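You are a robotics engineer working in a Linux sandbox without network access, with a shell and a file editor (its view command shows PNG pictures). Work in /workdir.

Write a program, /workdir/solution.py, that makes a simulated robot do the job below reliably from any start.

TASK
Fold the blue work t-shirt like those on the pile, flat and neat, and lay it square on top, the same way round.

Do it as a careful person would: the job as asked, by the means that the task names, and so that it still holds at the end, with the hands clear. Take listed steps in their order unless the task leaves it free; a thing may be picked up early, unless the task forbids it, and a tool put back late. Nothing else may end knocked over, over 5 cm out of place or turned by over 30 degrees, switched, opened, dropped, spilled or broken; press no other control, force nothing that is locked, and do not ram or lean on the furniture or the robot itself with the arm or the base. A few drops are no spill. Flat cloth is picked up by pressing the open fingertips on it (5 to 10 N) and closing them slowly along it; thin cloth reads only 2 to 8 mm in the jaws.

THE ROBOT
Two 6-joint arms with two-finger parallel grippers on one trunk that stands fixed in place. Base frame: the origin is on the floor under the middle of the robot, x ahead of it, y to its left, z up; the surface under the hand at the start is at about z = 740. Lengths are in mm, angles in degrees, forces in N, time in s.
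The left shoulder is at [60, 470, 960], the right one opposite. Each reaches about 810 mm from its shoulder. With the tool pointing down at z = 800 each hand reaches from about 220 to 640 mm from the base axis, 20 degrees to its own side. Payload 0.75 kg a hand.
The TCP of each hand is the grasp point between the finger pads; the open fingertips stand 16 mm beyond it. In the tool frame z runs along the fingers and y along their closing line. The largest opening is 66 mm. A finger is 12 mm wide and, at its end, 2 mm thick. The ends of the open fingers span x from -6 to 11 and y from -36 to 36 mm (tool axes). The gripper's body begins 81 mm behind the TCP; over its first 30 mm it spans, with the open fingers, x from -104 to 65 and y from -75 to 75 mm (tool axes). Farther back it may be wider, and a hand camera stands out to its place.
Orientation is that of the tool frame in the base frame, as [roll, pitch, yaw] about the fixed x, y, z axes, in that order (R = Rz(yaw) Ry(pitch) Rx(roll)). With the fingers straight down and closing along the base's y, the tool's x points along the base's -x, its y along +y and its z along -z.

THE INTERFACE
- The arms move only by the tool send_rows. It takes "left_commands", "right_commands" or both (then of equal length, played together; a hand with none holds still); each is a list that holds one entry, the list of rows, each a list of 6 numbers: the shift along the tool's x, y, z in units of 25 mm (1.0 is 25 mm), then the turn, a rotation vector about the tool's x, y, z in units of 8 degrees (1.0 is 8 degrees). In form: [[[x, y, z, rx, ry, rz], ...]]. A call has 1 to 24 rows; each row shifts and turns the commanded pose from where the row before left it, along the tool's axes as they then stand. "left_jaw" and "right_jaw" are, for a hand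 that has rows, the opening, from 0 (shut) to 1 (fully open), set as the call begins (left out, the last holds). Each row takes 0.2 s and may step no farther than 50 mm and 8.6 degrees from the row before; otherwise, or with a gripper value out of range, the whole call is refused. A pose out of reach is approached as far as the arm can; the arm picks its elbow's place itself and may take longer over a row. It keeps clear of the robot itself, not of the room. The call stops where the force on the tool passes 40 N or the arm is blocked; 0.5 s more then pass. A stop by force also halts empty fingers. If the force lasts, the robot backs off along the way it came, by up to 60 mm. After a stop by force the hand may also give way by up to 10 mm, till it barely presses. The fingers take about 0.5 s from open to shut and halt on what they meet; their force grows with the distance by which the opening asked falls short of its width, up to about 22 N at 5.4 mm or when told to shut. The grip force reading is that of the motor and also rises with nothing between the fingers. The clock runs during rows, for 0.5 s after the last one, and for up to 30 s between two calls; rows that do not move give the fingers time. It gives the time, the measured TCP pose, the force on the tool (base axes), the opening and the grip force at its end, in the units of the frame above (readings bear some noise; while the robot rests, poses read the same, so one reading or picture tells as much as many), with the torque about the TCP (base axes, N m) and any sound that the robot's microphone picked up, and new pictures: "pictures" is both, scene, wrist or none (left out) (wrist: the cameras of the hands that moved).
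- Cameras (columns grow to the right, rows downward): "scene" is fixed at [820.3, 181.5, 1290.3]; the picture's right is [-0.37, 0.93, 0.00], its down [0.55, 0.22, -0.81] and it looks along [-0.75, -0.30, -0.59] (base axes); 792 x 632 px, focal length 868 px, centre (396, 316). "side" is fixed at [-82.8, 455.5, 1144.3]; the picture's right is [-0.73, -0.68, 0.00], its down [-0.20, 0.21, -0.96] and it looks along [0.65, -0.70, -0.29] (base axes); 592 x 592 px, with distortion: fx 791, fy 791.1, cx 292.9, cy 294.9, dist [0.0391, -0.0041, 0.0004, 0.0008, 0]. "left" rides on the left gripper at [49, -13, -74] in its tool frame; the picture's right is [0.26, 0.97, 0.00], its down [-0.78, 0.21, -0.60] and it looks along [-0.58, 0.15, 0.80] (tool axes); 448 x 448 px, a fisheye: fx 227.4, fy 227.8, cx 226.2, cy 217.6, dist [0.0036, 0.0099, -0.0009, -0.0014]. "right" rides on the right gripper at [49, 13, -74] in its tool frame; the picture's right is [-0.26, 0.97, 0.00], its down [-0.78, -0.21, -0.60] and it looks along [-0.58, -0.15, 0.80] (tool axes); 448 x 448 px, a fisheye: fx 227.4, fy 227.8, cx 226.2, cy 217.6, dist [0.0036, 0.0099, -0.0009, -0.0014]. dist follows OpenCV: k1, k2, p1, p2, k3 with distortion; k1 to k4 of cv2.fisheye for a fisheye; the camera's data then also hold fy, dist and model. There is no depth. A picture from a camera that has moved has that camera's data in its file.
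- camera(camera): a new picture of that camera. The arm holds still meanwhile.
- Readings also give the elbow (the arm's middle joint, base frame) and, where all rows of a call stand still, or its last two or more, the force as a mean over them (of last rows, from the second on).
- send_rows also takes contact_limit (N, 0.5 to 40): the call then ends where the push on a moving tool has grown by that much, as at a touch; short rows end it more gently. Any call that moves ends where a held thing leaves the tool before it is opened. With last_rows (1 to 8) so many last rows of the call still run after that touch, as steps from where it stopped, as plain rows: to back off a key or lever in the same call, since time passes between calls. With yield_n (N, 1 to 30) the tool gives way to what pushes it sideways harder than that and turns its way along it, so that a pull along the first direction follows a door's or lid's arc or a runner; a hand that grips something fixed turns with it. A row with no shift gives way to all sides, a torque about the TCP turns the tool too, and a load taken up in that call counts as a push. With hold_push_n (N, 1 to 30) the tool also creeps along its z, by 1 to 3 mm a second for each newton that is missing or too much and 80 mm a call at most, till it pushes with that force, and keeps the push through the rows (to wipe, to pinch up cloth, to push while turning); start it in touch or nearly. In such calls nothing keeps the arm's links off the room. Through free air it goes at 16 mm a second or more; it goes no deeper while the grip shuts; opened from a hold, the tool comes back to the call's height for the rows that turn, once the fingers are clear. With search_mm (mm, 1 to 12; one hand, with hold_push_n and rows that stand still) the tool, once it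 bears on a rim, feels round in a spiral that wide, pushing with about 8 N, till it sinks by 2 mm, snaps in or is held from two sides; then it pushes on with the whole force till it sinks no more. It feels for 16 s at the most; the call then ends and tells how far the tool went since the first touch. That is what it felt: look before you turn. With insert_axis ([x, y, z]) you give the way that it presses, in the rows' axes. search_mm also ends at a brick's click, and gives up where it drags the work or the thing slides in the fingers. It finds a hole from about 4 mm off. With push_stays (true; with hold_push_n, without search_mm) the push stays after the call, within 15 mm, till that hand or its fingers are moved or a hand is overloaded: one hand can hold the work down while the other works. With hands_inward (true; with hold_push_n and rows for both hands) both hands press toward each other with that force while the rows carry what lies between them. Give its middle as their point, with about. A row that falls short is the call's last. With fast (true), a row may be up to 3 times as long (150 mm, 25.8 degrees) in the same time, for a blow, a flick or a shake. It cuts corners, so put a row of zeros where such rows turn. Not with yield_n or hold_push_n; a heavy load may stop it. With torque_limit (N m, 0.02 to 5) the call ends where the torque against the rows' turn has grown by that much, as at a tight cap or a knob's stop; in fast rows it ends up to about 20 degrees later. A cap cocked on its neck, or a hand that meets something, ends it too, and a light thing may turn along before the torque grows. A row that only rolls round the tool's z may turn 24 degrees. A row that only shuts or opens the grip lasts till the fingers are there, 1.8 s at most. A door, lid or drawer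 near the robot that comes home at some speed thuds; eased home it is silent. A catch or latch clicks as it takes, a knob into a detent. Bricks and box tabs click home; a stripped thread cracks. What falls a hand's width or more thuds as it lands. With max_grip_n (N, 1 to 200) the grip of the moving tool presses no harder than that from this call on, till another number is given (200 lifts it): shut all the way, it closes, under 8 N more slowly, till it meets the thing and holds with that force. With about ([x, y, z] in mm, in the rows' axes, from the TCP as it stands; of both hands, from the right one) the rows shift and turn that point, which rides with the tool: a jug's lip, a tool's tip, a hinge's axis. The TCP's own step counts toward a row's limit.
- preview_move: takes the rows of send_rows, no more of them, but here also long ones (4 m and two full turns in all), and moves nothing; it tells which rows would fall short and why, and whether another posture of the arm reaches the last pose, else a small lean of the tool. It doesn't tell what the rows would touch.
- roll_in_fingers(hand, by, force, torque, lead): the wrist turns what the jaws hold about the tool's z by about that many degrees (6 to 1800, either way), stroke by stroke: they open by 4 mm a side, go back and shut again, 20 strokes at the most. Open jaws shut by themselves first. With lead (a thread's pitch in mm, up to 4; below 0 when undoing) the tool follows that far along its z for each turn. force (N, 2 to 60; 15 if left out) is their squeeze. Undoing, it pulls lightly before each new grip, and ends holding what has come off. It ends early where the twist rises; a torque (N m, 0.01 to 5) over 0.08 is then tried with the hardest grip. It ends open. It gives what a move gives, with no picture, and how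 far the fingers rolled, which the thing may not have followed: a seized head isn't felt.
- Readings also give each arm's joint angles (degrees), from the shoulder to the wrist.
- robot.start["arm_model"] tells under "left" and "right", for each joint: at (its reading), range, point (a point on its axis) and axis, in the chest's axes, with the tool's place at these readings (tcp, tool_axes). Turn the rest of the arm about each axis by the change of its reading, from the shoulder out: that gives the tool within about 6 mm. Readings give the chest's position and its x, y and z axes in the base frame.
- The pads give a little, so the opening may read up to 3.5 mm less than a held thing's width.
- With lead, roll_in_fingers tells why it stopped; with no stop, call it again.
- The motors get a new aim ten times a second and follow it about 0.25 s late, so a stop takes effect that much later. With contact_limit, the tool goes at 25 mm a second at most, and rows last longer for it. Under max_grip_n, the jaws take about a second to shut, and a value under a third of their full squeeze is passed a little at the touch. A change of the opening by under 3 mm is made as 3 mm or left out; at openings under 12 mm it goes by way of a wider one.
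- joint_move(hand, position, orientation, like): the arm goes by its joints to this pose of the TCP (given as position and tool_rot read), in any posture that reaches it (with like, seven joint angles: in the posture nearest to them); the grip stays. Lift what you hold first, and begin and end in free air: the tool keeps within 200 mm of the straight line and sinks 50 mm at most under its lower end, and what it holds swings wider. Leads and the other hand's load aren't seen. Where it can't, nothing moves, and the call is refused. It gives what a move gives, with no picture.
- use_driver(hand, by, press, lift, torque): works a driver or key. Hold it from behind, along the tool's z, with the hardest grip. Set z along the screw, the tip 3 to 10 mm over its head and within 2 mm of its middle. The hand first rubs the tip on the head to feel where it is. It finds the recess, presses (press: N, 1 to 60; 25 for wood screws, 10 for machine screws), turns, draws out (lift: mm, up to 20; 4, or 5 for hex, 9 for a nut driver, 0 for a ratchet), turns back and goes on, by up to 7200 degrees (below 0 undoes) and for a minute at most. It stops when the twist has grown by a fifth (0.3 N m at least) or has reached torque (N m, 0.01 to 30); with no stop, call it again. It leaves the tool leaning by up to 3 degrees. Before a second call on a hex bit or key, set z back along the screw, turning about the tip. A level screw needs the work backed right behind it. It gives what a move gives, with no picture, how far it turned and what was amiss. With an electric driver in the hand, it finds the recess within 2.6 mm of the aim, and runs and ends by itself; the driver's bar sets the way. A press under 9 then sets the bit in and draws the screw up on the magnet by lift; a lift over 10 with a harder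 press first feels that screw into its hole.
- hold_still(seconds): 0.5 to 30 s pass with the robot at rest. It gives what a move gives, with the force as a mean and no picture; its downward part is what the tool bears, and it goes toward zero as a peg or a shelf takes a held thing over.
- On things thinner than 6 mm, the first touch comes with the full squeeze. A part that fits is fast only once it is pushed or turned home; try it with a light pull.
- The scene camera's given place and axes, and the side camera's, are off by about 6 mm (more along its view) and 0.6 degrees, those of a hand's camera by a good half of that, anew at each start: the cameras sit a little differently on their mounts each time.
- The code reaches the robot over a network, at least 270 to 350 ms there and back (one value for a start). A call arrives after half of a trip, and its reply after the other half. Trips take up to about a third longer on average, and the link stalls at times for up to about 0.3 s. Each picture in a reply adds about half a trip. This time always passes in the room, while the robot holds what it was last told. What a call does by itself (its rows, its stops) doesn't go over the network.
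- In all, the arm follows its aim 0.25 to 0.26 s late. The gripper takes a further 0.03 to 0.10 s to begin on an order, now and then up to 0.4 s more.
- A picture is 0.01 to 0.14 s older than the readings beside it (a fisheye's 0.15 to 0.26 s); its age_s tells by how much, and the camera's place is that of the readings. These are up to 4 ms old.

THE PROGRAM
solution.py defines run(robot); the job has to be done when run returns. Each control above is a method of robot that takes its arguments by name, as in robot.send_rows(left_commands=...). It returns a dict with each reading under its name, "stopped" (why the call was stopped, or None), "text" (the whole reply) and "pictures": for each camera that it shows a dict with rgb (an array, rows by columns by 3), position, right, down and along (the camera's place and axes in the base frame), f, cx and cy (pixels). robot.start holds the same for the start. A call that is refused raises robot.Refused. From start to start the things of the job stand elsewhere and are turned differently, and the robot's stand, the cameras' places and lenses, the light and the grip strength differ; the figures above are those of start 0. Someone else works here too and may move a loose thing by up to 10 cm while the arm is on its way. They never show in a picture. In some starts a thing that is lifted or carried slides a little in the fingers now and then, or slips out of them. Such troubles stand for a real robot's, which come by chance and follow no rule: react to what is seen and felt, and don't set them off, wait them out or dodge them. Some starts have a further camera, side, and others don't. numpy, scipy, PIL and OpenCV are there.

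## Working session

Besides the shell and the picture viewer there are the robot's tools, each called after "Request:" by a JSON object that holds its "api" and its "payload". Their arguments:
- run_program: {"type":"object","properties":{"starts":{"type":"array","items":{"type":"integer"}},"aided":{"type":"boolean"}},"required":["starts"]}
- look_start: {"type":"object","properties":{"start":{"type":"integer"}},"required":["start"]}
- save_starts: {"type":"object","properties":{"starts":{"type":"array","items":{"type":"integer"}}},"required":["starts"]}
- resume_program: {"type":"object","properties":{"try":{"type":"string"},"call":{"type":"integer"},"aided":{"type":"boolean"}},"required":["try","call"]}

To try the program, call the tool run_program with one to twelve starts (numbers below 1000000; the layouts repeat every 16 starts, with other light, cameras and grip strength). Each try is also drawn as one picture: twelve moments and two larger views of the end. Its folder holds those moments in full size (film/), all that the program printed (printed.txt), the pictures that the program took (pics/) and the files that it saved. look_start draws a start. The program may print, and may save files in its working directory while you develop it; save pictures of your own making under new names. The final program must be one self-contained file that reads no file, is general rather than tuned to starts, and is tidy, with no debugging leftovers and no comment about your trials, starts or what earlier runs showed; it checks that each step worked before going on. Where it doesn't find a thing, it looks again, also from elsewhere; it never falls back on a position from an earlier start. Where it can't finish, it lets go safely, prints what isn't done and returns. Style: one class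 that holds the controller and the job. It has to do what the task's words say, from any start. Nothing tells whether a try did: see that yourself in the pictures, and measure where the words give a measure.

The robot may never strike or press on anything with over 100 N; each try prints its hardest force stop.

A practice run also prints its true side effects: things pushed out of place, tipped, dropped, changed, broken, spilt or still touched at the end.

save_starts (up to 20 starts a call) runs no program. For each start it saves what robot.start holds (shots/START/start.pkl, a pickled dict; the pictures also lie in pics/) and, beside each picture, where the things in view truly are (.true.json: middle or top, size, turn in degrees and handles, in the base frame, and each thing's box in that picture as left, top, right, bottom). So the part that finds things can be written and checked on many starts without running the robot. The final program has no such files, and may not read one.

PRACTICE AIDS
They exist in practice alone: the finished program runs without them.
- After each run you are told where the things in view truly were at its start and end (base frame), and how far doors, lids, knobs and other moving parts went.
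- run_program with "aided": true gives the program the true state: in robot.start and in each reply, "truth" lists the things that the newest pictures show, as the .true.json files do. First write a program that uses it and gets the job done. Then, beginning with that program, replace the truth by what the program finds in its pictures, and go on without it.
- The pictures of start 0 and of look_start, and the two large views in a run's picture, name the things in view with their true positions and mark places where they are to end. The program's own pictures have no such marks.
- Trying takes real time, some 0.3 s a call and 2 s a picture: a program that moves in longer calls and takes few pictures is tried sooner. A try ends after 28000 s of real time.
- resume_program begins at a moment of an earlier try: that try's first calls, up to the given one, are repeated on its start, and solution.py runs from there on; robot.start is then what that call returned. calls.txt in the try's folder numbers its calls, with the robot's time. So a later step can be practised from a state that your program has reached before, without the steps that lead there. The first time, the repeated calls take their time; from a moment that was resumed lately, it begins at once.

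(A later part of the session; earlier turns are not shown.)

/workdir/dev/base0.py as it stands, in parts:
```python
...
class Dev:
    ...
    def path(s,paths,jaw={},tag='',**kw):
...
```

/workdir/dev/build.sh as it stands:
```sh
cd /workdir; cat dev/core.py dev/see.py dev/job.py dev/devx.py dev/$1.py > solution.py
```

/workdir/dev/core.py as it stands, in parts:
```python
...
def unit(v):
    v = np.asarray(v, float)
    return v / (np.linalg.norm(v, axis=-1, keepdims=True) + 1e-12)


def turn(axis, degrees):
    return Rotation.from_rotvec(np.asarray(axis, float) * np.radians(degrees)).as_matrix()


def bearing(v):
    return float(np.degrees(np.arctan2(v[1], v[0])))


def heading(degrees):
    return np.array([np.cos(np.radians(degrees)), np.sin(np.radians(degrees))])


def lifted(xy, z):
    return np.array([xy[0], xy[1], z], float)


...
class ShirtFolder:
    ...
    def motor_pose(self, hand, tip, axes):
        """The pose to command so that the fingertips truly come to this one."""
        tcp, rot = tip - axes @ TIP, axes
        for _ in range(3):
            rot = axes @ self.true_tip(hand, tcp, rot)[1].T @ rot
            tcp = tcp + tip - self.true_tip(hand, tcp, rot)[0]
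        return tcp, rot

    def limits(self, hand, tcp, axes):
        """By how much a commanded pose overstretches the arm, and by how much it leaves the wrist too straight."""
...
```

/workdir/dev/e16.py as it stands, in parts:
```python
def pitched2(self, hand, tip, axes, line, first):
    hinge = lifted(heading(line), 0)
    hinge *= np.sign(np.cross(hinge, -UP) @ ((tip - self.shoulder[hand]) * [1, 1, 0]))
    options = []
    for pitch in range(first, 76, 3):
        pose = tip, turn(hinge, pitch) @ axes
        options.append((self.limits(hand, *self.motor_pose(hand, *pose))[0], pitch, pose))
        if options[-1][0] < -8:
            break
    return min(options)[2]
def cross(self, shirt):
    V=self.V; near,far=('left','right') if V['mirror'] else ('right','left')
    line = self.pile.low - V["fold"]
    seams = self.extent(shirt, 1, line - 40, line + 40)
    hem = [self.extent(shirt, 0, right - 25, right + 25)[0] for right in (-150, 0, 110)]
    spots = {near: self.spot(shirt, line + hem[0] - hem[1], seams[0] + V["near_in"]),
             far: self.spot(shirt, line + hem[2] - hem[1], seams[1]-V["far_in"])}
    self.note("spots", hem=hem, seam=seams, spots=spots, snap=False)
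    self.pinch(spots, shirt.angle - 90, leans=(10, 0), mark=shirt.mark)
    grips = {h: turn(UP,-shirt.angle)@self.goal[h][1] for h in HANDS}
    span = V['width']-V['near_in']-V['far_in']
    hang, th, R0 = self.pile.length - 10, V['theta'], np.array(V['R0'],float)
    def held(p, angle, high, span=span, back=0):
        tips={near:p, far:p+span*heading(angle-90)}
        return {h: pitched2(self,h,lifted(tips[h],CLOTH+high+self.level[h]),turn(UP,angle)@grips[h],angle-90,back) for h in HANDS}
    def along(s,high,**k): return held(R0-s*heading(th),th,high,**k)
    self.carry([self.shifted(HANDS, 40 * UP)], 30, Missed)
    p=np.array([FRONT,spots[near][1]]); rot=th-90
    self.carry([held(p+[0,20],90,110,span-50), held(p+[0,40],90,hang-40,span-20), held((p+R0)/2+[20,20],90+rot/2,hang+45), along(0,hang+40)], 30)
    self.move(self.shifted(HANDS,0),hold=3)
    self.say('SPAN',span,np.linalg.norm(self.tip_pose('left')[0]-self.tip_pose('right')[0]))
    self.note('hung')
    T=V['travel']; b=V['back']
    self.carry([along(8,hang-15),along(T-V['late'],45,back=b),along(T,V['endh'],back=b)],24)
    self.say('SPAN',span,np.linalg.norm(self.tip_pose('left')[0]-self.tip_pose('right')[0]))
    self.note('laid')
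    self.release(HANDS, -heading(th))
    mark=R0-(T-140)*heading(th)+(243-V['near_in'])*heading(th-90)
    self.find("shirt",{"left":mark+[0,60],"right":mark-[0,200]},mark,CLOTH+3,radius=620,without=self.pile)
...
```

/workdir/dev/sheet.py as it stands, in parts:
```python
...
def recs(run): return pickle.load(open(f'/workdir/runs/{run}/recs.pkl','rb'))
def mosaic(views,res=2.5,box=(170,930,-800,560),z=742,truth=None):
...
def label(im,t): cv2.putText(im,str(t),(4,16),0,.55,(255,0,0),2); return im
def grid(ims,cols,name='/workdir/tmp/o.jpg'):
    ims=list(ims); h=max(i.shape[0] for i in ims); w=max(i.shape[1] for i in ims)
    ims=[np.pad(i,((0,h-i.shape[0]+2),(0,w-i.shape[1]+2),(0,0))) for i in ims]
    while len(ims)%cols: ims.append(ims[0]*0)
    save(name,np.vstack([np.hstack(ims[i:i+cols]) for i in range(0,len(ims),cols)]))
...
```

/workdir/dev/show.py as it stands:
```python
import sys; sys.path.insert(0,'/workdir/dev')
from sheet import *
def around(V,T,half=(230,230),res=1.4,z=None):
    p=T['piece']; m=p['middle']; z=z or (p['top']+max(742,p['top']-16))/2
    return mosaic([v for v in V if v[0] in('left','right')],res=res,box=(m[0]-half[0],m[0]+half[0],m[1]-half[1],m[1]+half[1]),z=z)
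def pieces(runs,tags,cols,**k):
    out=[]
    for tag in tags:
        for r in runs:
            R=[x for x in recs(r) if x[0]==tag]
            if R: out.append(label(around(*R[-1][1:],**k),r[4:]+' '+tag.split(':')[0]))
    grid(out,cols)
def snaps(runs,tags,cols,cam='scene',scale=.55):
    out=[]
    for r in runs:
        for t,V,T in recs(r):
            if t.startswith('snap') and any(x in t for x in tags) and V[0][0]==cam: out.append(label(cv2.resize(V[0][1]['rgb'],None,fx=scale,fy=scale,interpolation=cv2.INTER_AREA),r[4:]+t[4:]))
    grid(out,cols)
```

```bash
cd /workdir; python3 - <<'E'
s=open('dev/e16.py').read()
a=s.index('def pitched2'); b=s.index('def cross')
s=s[:a]+'''def pitched2(self, hand, tip, axes, line, first):
    out = unit((tip - self.shoulder[hand])[:2])
    square = heading(line + 90) * np.sign(heading(line + 90) @ out)
    options = []
    for share in np.linspace(0, 1, 5):
        hinge = lifted(heading(bearing(square + share * (out - square)) - 90), 0)
        for pitch in range(first, 46 + int(40 * share), 3):
            pose = tip, turn(hinge, pitch) @ axes
            stretch, straight = self.limits(hand, *self.motor_pose(hand, *pose))
            options.append((max(stretch + 8, straight), len(options), pose))
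            if options[-1][0] < 0:
                return pose
    return min(options)[2]
'''+s[b:]
s=s.replace("hang+45), along(0,hang+40)","hang+30), along(0,hang+28)")
open('dev/e16.py','w').write(s)
E
sh dev/build.sh e16;for n in 13 12 8 4 0 7 10 2 3; do echo == $n; python3 dev/fake.py $n 2>&1 | tail -2; grep -E "tip=|SPAN" tmp/f/log.txt | grep -v -E "survey|look|pinch|release" | tail -6 | cut -c25-110; done
```

```text
== 13
calls 20 clock 52
 #16 t=36.4 l tip=[ 509.9  535.8 1123.4] err=[ 0. -0. -0.] lean=28 F=[0 0 8] w=6 g=0.1
 #16 t=36.4 r tip=[ 205.   280.  1123.4] err=[-0. -0.  0.] lean=82 F=[0 0 8] w=6 g=0.0
63
 #18 t=41.8 l tip=[744.5 256.2 754. ] err=[-0. -0. -0.] lean=46 F=[0 0 8] w=6 g=0.1 q=
 #18 t=41.8 r tip=[439.6   0.4 754. ] err=[-0. -0.  0.] lean=10 F=[0 0 8] w=6 g=0.0 q=
2
== 12
calls 30 clock 73
 #27 t=57.5 l tip=[ 483.1  513.3 1119.3] err=[ 0. -0. -0.] lean=24 F=[0 0 8] w=6 g=0.0
 #27 t=57.5 r tip=[ 205.   280.  1123.3] err=[-0. -0.  0.] lean=82 F=[0 0 8] w=6 g=0.1
65
 #29 t=62.9 l tip=[717.7 233.7 750. ] err=[-0. -0.  0.] lean=37 F=[0 0 8] w=6 g=0.0 q=
 #29 t=62.9 r tip=[439.6   0.4 754. ] err=[-0.  0.  0.] lean=10 F=[0 0 8] w=6 g=0.1 q=
67
== 8
calls 30 clock 74
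 #27 t=57.8 l tip=[ 429.   544.7 1120.1] err=[ 0. -0.  0.] lean=32 F=[0 0 8] w=6 g=0.0
 #27 t=57.8 r tip=[ 230.   200.  1124.1] err=[-0. -0.  0.] lean=69 F=[0 0 8] w=6 g=0.1
483
 #29 t=63.5 l tip=[758.1 354.7 750. ] err=[-0. -0. -0.] lean=50 F=[0 0 8] w=6 g=0.0 q=
 #29 t=63.5 r tip=[559.1  10.  754. ] err=[-0.  0.  0.] lean=40 F=[0 0 8] w=6 g=0.1 q=
53
== 4
calls 31 clock 76
 #27 t=58.1 l tip=[ 250.   248.  1121.2] err=[0. 0. 0.] lean=37 F=[0 0 8] w=6 g=0.1 q=
 #27 t=58.1 r tip=[ 250.  -150.  1125.2] err=[-0. -0.  0.] lean=10 F=[0 0 8] w=6 g=0.0
045
 #30 t=64.8 l tip=[640. 248. 750.] err=[-0. -0. -0.] lean=52 F=[0 0 8] w=6 g=0.1 q=[16
 #30 t=64.8 r tip=[ 640. -150.  754.] err=[-0.  0.  0.] lean=26 F=[0 0 8] w=6 g=0.0 q=
006
== 0
calls 20 clock 52
 #16 t=36.0 l tip=[ 660.   200.  1123.3] err=[-0. -0. -0.] lean=53 F=[0 0 8] w=6 g=0.1
 #16 t=36.0 r tip=[ 660.  -198.  1123.3] err=[ 0.  0. -0.] lean=68 F=[0 0 8] w=6 g=0.0
46
 #18 t=41.4 l tip=[275. 200. 754.] err=[-0.  0.  0.] lean=10 F=[0 0 8] w=6 g=0.1 q=[23
 #18 t=41.4 r tip=[ 275. -198.  754.] err=[-0.  0.  0.] lean=32 F=[0 0 8] w=6 g=0.0 q=
92
== 7
calls 20 clock 53
 #16 t=36.8 l tip=[ 660.   200.  1124.3] err=[ 0. -0. -0.] lean=51 F=[0 0 8] w=6 g=0.2
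 #16 t=36.8 r tip=[ 660.  -198.  1124.3] err=[-0.  0.  0.] lean=61 F=[0 0 8] w=6 g=0.1
966
 #18 t=42.2 l tip=[275. 200. 754.] err=[-0. -0.  0.] lean=21 F=[0 0 8] w=6 g=0.2 q=[27
 #18 t=42.2 r tip=[ 275. -198.  754.] err=[-0. -0.  0.] lean=37 F=[0 0 8] w=6 g=0.1 q=
49
== 10
calls 30 clock 72
 #27 t=56.8 l tip=[ 534.   433.4 1119.6] err=[ 0.  0. -0.] lean=26 F=[0 0 8] w=6 g=0.0
 #27 t=56.8 r tip=[ 204.6  278.1 1123.1] err=[-0.4 -1.9 -0.4] lean=82 F=[0 0 8] w=6 g=
2
 #29 t=62.5 l tip=[686.1 107.1 750. ] err=[-0. -0. -0.] lean=49 F=[0 0 8] w=6 g=0.0 q=
 #29 t=62.5 r tip=[357.1 -46.3 754. ] err=[-0.  0.  0.] lean=10 F=[0 0 8] w=6 g=0.0 q=
4
== 2
calls 30 clock 72
 #27 t=57.2 l tip=[ 565.7  448.2 1120.4] err=[ 0.  0. -0.] lean=32 F=[0 0 8] w=6 g=0.0
 #27 t=57.2 r tip=[ 204.6  278.1 1124. ] err=[-0.4 -1.9 -0.4] lean=82 F=[0 0 8] w=6 g=
32
 #29 t=62.9 l tip=[709.3 126.4 752.7] err=[-8.5  4.5  2.7] lean=51 F=[0 0 8] w=6 g=0.0
 #29 t=62.9 r tip=[357.1 -46.3 754. ] err=[-0.  0.  0.] lean=10 F=[0 0 8] w=6 g=0.1 q=
43
== 3
calls 29 clock 71
 #26 t=56.2 l tip=[ 572.5  343.  1120.3] err=[ 0. -0.  0.] lean=26 F=[0 0 8] w=6 g=0.0
 #26 t=56.2 r tip=[ 214.2  276.2 1123.5] err=[-0.8 -3.8 -0.8] lean=82 F=[0 0 8] w=6 g=
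744
 #28 t=61.6 l tip=[625.2   0.8 753.3] err=[-8.9  7.4  3.3] lean=51 F=[0 0 8] w=6 g=0.0
 #28 t=61.6 r tip=[276.6 -69.6 754. ] err=[-0.  0.  0.] lean=10 F=[0 0 8] w=6 g=0.0 q=
28
```

Request:
{"api": "run_program", "payload": {"starts": [13,12,8,4,10,2,0,7,1,5,3,15], "aided": true}}

```text
start 13: the program ran to its end; ended at 75 s after 28 calls; force stops 0; side effects: none; picture: runs/024_start13/film.png
truly, at the start (base frame, mm): blue work t-shirt middle [438.0, 106.0, 744.0], its own corners (two of the hem, then the upper outer ends) [[238.0, -264.0, 742.0], [605.0, -251.0, 742.0], [694.0, 300.0, 742.0], [211.0, 278.0, 658.0]], the middle of its top edge [445.0, 416.0, 742.0], 78% lying open
truly, at the end (base frame, mm): blue work t-shirt middle [503.0, 243.0, 748.0], its own corners (two of the hem, then the upper outer ends) [[227.0, 180.0, 742.0], [598.0, 499.0, 742.0], [640.0, 461.0, 742.0], [253.0, 153.0, 743.0]], the middle of its top edge [385.0, 386.0, 742.0], 50% lying open

start 12: the program ran to its end; ended at 99 s after 40 calls; force stops 0; side effects: none; picture: runs/024_start12/film.png
truly, at the start (base frame, mm): blue work t-shirt middle [438.0, 56.0, 744.0], its own corners (two of the hem, then the upper outer ends) [[238.0, -314.0, 742.0], [605.0, -302.0, 742.0], [695.0, 250.0, 742.0], [211.0, 228.0, 658.0]], the middle of its top edge [445.0, 366.0, 742.0], 78% lying open; folded blue t-shirt middle [551.0, -494.0, 769.0], turned -88.0 degrees; folded blue t-shirt middle [545.0, -489.0, 750.0], turned -90.0 degrees
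truly, at the end (base frame, mm): blue work t-shirt middle [505.0, 235.0, 748.0], its own corners (two of the hem, then the upper outer ends) [[235.0, 203.0, 742.0], [544.0, 457.0, 741.0], [642.0, 416.0, 741.0], [206.0, 66.0, 741.0]], the middle of its top edge [392.0, 382.0, 743.0], 52% lying open

start 8: the program ran to its end; ended at 98 s after 38 calls; force stops 0; side effects: none; picture: runs/024_start8/film.png
truly, at the start (base frame, mm): blue work t-shirt middle [438.0, 56.0, 744.0], its own corners (two of the hem, then the upper outer ends) [[238.0, -314.0, 742.0], [605.0, -302.0, 742.0], [695.0, 250.0, 742.0], [211.0, 228.0, 658.0]], the middle of its top edge [445.0, 366.0, 742.0], 78% lying open; folded blue t-shirt middle [461.0, -492.0, 769.0], turned -90.0 degrees; folded blue t-shirt middle [455.0, -486.0, 750.0], turned -92.0 degrees
truly, at the end (base frame, mm): blue work t-shirt middle [545.0, 253.0, 748.0], its own corners (two of the hem, then the upper outer ends) [[293.0, 117.0, 742.0], [549.0, 504.0, 743.0], [578.0, 490.0, 752.0], [346.0, 80.0, 741.0]], the middle of its top edge [392.0, 332.0, 745.0], 48% lying open

start 4: the program ran to its end; ended at 105 s after 42 calls; force stops 0; side effects: none; picture: runs/024_start4/film.png
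truly, at the start (base frame, mm): blue work t-shirt middle [438.0, 6.0, 744.0], its own corners (two of the hem, then the upper outer ends) [[238.0, -364.0, 742.0], [605.0, -352.0, 742.0], [695.0, 200.0, 742.0], [211.0, 178.0, 658.0]], the middle of its top edge [445.0, 316.0, 742.0], 78% lying open; folded blue t-shirt middle [513.0, -540.0, 769.0], turned -90.0 degrees; folded blue t-shirt middle [507.0, -534.0, 750.0], turned -93.0 degrees
truly, at the end (base frame, mm): blue work t-shirt middle [497.0, 52.0, 747.0], its own corners (two of the hem, then the upper outer ends) [[389.0, -199.0, 742.0], [370.0, 271.0, 742.0], [413.0, 297.0, 741.0], [429.0, -218.0, 741.0]], the middle of its top edge [311.0, 59.0, 745.0], 50% lying open

start 10: the program ran to its end; ended at 94 s after 39 calls; force stops 0; side effects: none; picture: runs/024_start10/film.png
truly, at the start (base frame, mm): blue work t-shirt middle [438.0, 56.0, 744.0], its own corners (two of the hem, then the upper outer ends) [[238.0, -314.0, 742.0], [605.0, -302.0, 742.0], [695.0, 250.0, 742.0], [211.0, 228.0, 658.0]], the middle of its top edge [445.0, 366.0, 742.0], 78% lying open; folded blue t-shirt middle [433.0, -478.0, 769.0], turned -89.0 degrees
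truly, at the end (base frame, mm): blue work t-shirt middle [482.0, 157.0, 748.0], its own corners (two of the hem, then the upper outer ends) [[211.0, 195.0, 740.0], [611.0, 352.0, 743.0], [663.0, 328.0, 745.0], [216.0, 109.0, 728.0]], the middle of its top edge [422.0, 328.0, 742.0], 49% lying open

start 2: the program ran to its end; ended at 94 s after 40 calls; force stops 0; side effects: none; picture: runs/024_start2/film.png
truly, at the start (base frame, mm): blue work t-shirt middle [438.0, 6.0, 744.0], its own corners (two of the hem, then the upper outer ends) [[238.0, -364.0, 742.0], [605.0, -352.0, 742.0], [695.0, 200.0, 742.0], [211.0, 178.0, 658.0]], the middle of its top edge [445.0, 316.0, 742.0], 78% lying open; folded blue t-shirt middle [450.0, -526.0, 769.0], turned -87.0 degrees; folded blue t-shirt middle [444.0, -521.0, 750.0], turned -90.0 degrees
truly, at the end (base frame, mm): blue work t-shirt middle [476.0, 169.0, 745.0], its own corners (two of the hem, then the upper outer ends) [[203.0, 200.0, 733.0], [642.0, 367.0, 751.0], [645.0, 330.0, 756.0], [194.0, 79.0, 673.0]], the middle of its top edge [408.0, 336.0, 742.0], 50% lying open

start 0: the program ran to its end; ended at 69 s after 27 calls; force stops 0; side effects: none; picture: runs/024_start0/film.png
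truly, at the start (base frame, mm): blue work t-shirt middle [438.0, 6.0, 744.0], its own corners (two of the hem, then the upper outer ends) [[238.0, -364.0, 742.0], [605.0, -352.0, 742.0], [695.0, 200.0, 742.0], [211.0, 178.0, 658.0]], the middle of its top edge [445.0, 316.0, 742.0], 78% lying open
truly, at the end (base frame, mm): blue work t-shirt middle [416.0, 0.0, 747.0], its own corners (two of the hem, then the upper outer ends) [[541.0, 251.0, 742.0], [532.0, -228.0, 742.0], [505.0, -230.0, 744.0], [461.0, 266.0, 741.0]], the middle of its top edge [607.0, -2.0, 742.0], 52% lying open

start 7: the program crashed; ended at 58 s after 21 calls; force stops 0; side effects: shirt is still touched; picture: runs/024_start7/film.png
truly, at the start (base frame, mm): blue work t-shirt middle [438.0, -44.0, 744.0], its own corners (two of the hem, then the upper outer ends) [[238.0, -414.0, 742.0], [605.0, -402.0, 742.0], [695.0, 150.0, 742.0], [211.0, 128.0, 658.0]], the middle of its top edge [445.0, 266.0, 742.0], 78% lying open
truly, at the end (base frame, mm): blue work t-shirt middle [509.0, -5.0, 779.0], its own corners (two of the hem, then the upper outer ends) [[625.0, 242.0, 742.0], [597.0, -214.0, 744.0], [567.0, -251.0, 741.0], [539.0, 251.0, 741.0]], the middle of its top edge [671.0, -14.0, 742.0], 39% lying open; folded blue t-shirt middle [469.0, -580.0, 769.0], turned -90.0 degrees; folded blue t-shirt middle [463.0, -575.0, 750.0], turned -92.0 degrees
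Traceback (most recent call last):
  File "solution.py", line 1009, in run
    cross(d,s if d.V['mirror'] else d.draw_within_reach(s))
    ~~~~~^^^^^^^^^^^^^^^^^^^^^^^^^^^^^^^^^^^^^^^^^^^^^^^^^^
  File "solution.py", line 997, in cross
    self.carry([along(8,hang-15),along(T-V['late'],45,back=b),along(T,V['endh'],back=b)],24)
    ~~~~~~~~~~^^^^^^^^^^^^^^^^^^^^^^^^^^^^^^^^^^^^^^^^^^^^^^^^^^^^^^^^^^^^^^^^^^^^^^^^^^^^^^
  File "solution.py", line 661, in carry
    raise failure("the arms were stopped while they carried the shirt")
<run_path>.Unfinished: the arms were stopped while they carried the shirt

start 1: the program ran to its end; ended at 107 s after 41 calls; force stops 0; side effects: none; picture: runs/024_start1/film.png
truly, at the start (base frame, mm): blue work t-shirt middle [438.0, -94.0, 744.0], its own corners (two of the hem, then the upper outer ends) [[238.0, -464.0, 742.0], [605.0, -451.0, 742.0], [694.0, 100.0, 742.0], [211.0, 78.0, 658.0]], the middle of its top edge [445.0, 216.0, 742.0], 78% lying open
truly, at the end (base frame, mm): blue work t-shirt middle [509.0, 234.0, 747.0], its own corners (two of the hem, then the upper outer ends) [[226.0, 193.0, 742.0], [595.0, 489.0, 744.0], [656.0, 455.0, 741.0], [305.0, 101.0, 741.0]], the middle of its top edge [390.0, 370.0, 742.0], 51% lying open

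start 5: the program ran to its end; ended at 100 s after 40 calls; force stops 0; side effects: none; picture: runs/024_start5/film.png
truly, at the start (base frame, mm): blue work t-shirt middle [438.0, -94.0, 744.0], its own corners (two of the hem, then the upper outer ends) [[238.0, -464.0, 742.0], [605.0, -452.0, 742.0], [695.0, 100.0, 742.0], [211.0, 78.0, 658.0]], the middle of its top edge [445.0, 216.0, 742.0], 78% lying open; folded blue t-shirt middle [516.0, -625.0, 769.0], turned -90.0 degrees; folded blue t-shirt middle [510.0, -619.0, 750.0], turned -92.0 degrees
truly, at the end (base frame, mm): blue work t-shirt middle [503.0, 230.0, 748.0], its own corners (two of the hem, then the upper outer ends) [[225.0, 190.0, 742.0], [604.0, 475.0, 741.0], [601.0, 435.0, 752.0], [240.0, 120.0, 743.0]], the middle of its top edge [380.0, 363.0, 742.0], 49% lying open

start 3: the program ran to its end; ended at 97 s after 39 calls; force stops 0; side effects: none; picture: runs/024_start3/film.png
truly, at the start (base frame, mm): blue work t-shirt middle [438.0, -44.0, 744.0], its own corners (two of the hem, then the upper outer ends) [[238.0, -414.0, 742.0], [605.0, -402.0, 742.0], [695.0, 150.0, 742.0], [211.0, 128.0, 658.0]], the middle of its top edge [445.0, 266.0, 742.0], 78% lying open; folded blue t-shirt middle [476.0, -575.0, 769.0], turned -88.0 degrees; folded blue t-shirt middle [470.0, -570.0, 750.0], turned -91.0 degrees
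truly, at the end (base frame, mm): blue work t-shirt middle [451.0, 104.0, 746.0], its own corners (two of the hem, then the upper outer ends) [[201.0, 210.0, 725.0], [579.0, 287.0, 742.0], [685.0, 217.0, 742.0], [215.0, 99.0, 646.0]], the middle of its top edge [441.0, 270.0, 751.0], 45% lying open

start 15: the program ran to its end; ended at 98 s after 40 calls; force stops 0; side effects: none; picture: runs/024_start15/film.png
truly, at the start (base frame, mm): blue work t-shirt middle [438.0, 6.0, 744.0], its own corners (two of the hem, then the upper outer ends) [[238.0, -364.0, 742.0], [605.0, -352.0, 742.0], [695.0, 200.0, 742.0], [211.0, 178.0, 658.0]], the middle of its top edge [445.0, 316.0, 742.0], 78% lying open
truly, at the end (base frame, mm): blue work t-shirt middle [496.0, 245.0, 748.0], its own corners (two of the hem, then the upper outer ends) [[223.0, 214.0, 753.0], [602.0, 516.0, 742.0], [609.0, 450.0, 763.0], [233.0, 114.0, 741.0]], the middle of its top edge [394.0, 391.0, 744.0], 50% lying open
```

```bash
cd /workdir; cat > /tmp/h.py <<'E'
import sys; sys.path.insert(0,'/workdir/dev')
from show import *
out=[]
for k in sys.argv[2:]:
    R=[x for x in recs(f'{sys.argv[1]}_start{k}') if x[0] in (':shirt','fold_across:shirt')]
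    if not R: continue
    t,V,T=R[-1]; p=T['piece']; m=p['middle']
    im=mosaic([v for v in V if v[0] in('left','right')],res=1.3,box=(m[0]-420,m[0]+420,m[1]-420,m[1]+420),z=748)
    c=im.shape[0]/2; im=cv2.warpAffine(im,cv2.getRotationMatrix2D((c,c),-p['angle'],1),im.shape[:2][::-1])
    out.append(label(im[int(c-180):int(c+180),int(c-262):int(c+272)].copy(),f"{k} ang {p['angle']:.0f} top {T['shirt']['top_z']:.0f} L {p['length']:.0f}"))
grid(out,3)
E
python3 /tmp/h.py 024 13 12 8 4 10 2 0 1 5 3 15; for k in 13 12 8 4 10 2 0 7 1 5 3 15; do echo $k $(grep -E "^SPAN" runs/024_start$k/log.txt | cut -c1-14); done; grep -v -E "STATE|TRUTH" runs/024_start7/log.txt | tail -8 | cut -c1-400
```

```text
13 SPAN 398 392.7 SPAN 398 391.6
12 SPAN 363 356.9 SPAN 363 354.2
8 SPAN 398 393.3 SPAN 398 389.9
4 SPAN 398 391.1 SPAN 398 386.5
10 SPAN 363 357.5 SPAN 363 355.3
2 SPAN 398 391.1 SPAN 398 386.5
0 SPAN 398 391.9 SPAN 398 389.2
7 SPAN 398 394.4
1 SPAN 418 404.3 SPAN 418 403.4
5 SPAN 378 377.2 SPAN 378 371.9
3 SPAN 363 354.5 SPAN 363 353.9
15 SPAN 398 388.1 SPAN 398 390.3
                         #17 t=50.6 r tip=[ 663.5 -193.8 1089.8] err=[  3.5   4.2 -22.1] lean=59 F=[ 1.8  2.  -4.1] w=7.4 g=2.3 q=[ 35.  49. -49.  57. 145.] 
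                         #18 t=52.2 l tip=[ 658.8  199.9 1111.9] err=[-1.2 -0.1 -2.4] lean=50 F=[-10.    4.3  -5.2] w=4.9 g=2.7 q=[ 29.  49.  -0.  52. -72.] 
                         #18 t=52.2 r tip=[ 663.3 -194.  1090.7] err=[  3.3   4.  -21.2] lean=59 F=[ 2.3  1.9 -4. ] w=7.4 g=2.5 q=[ 35.  49. -49.  57. 145.] 
SPAN 398 394.43374598568687
NOTE hung {}
   TEXT right hand out of reach, approached as far as the arm can: row 15 (row 15: joint 6 at its end (1 is at the shoulder); short by 25.0 mm and 1.0 degrees)
                         #21 t=57.5 l tip=[420.6 199.8 873.4] err=[0. 0. 0.] lean=35 F=[ 5.6 -5.5 -2.6] w=4.9 g=2.8 q=[  9. 121. -36.  21. -20.] 
                         #21 t=57.5 r tip=[ 438.7 -196.3  885.7] err=[0. 0. 0.] lean=44 F=[ 4.   5.9 -2.6] w=5.1 g=22.7 q=[ 24. 101. -54.  62. 176.] 
```

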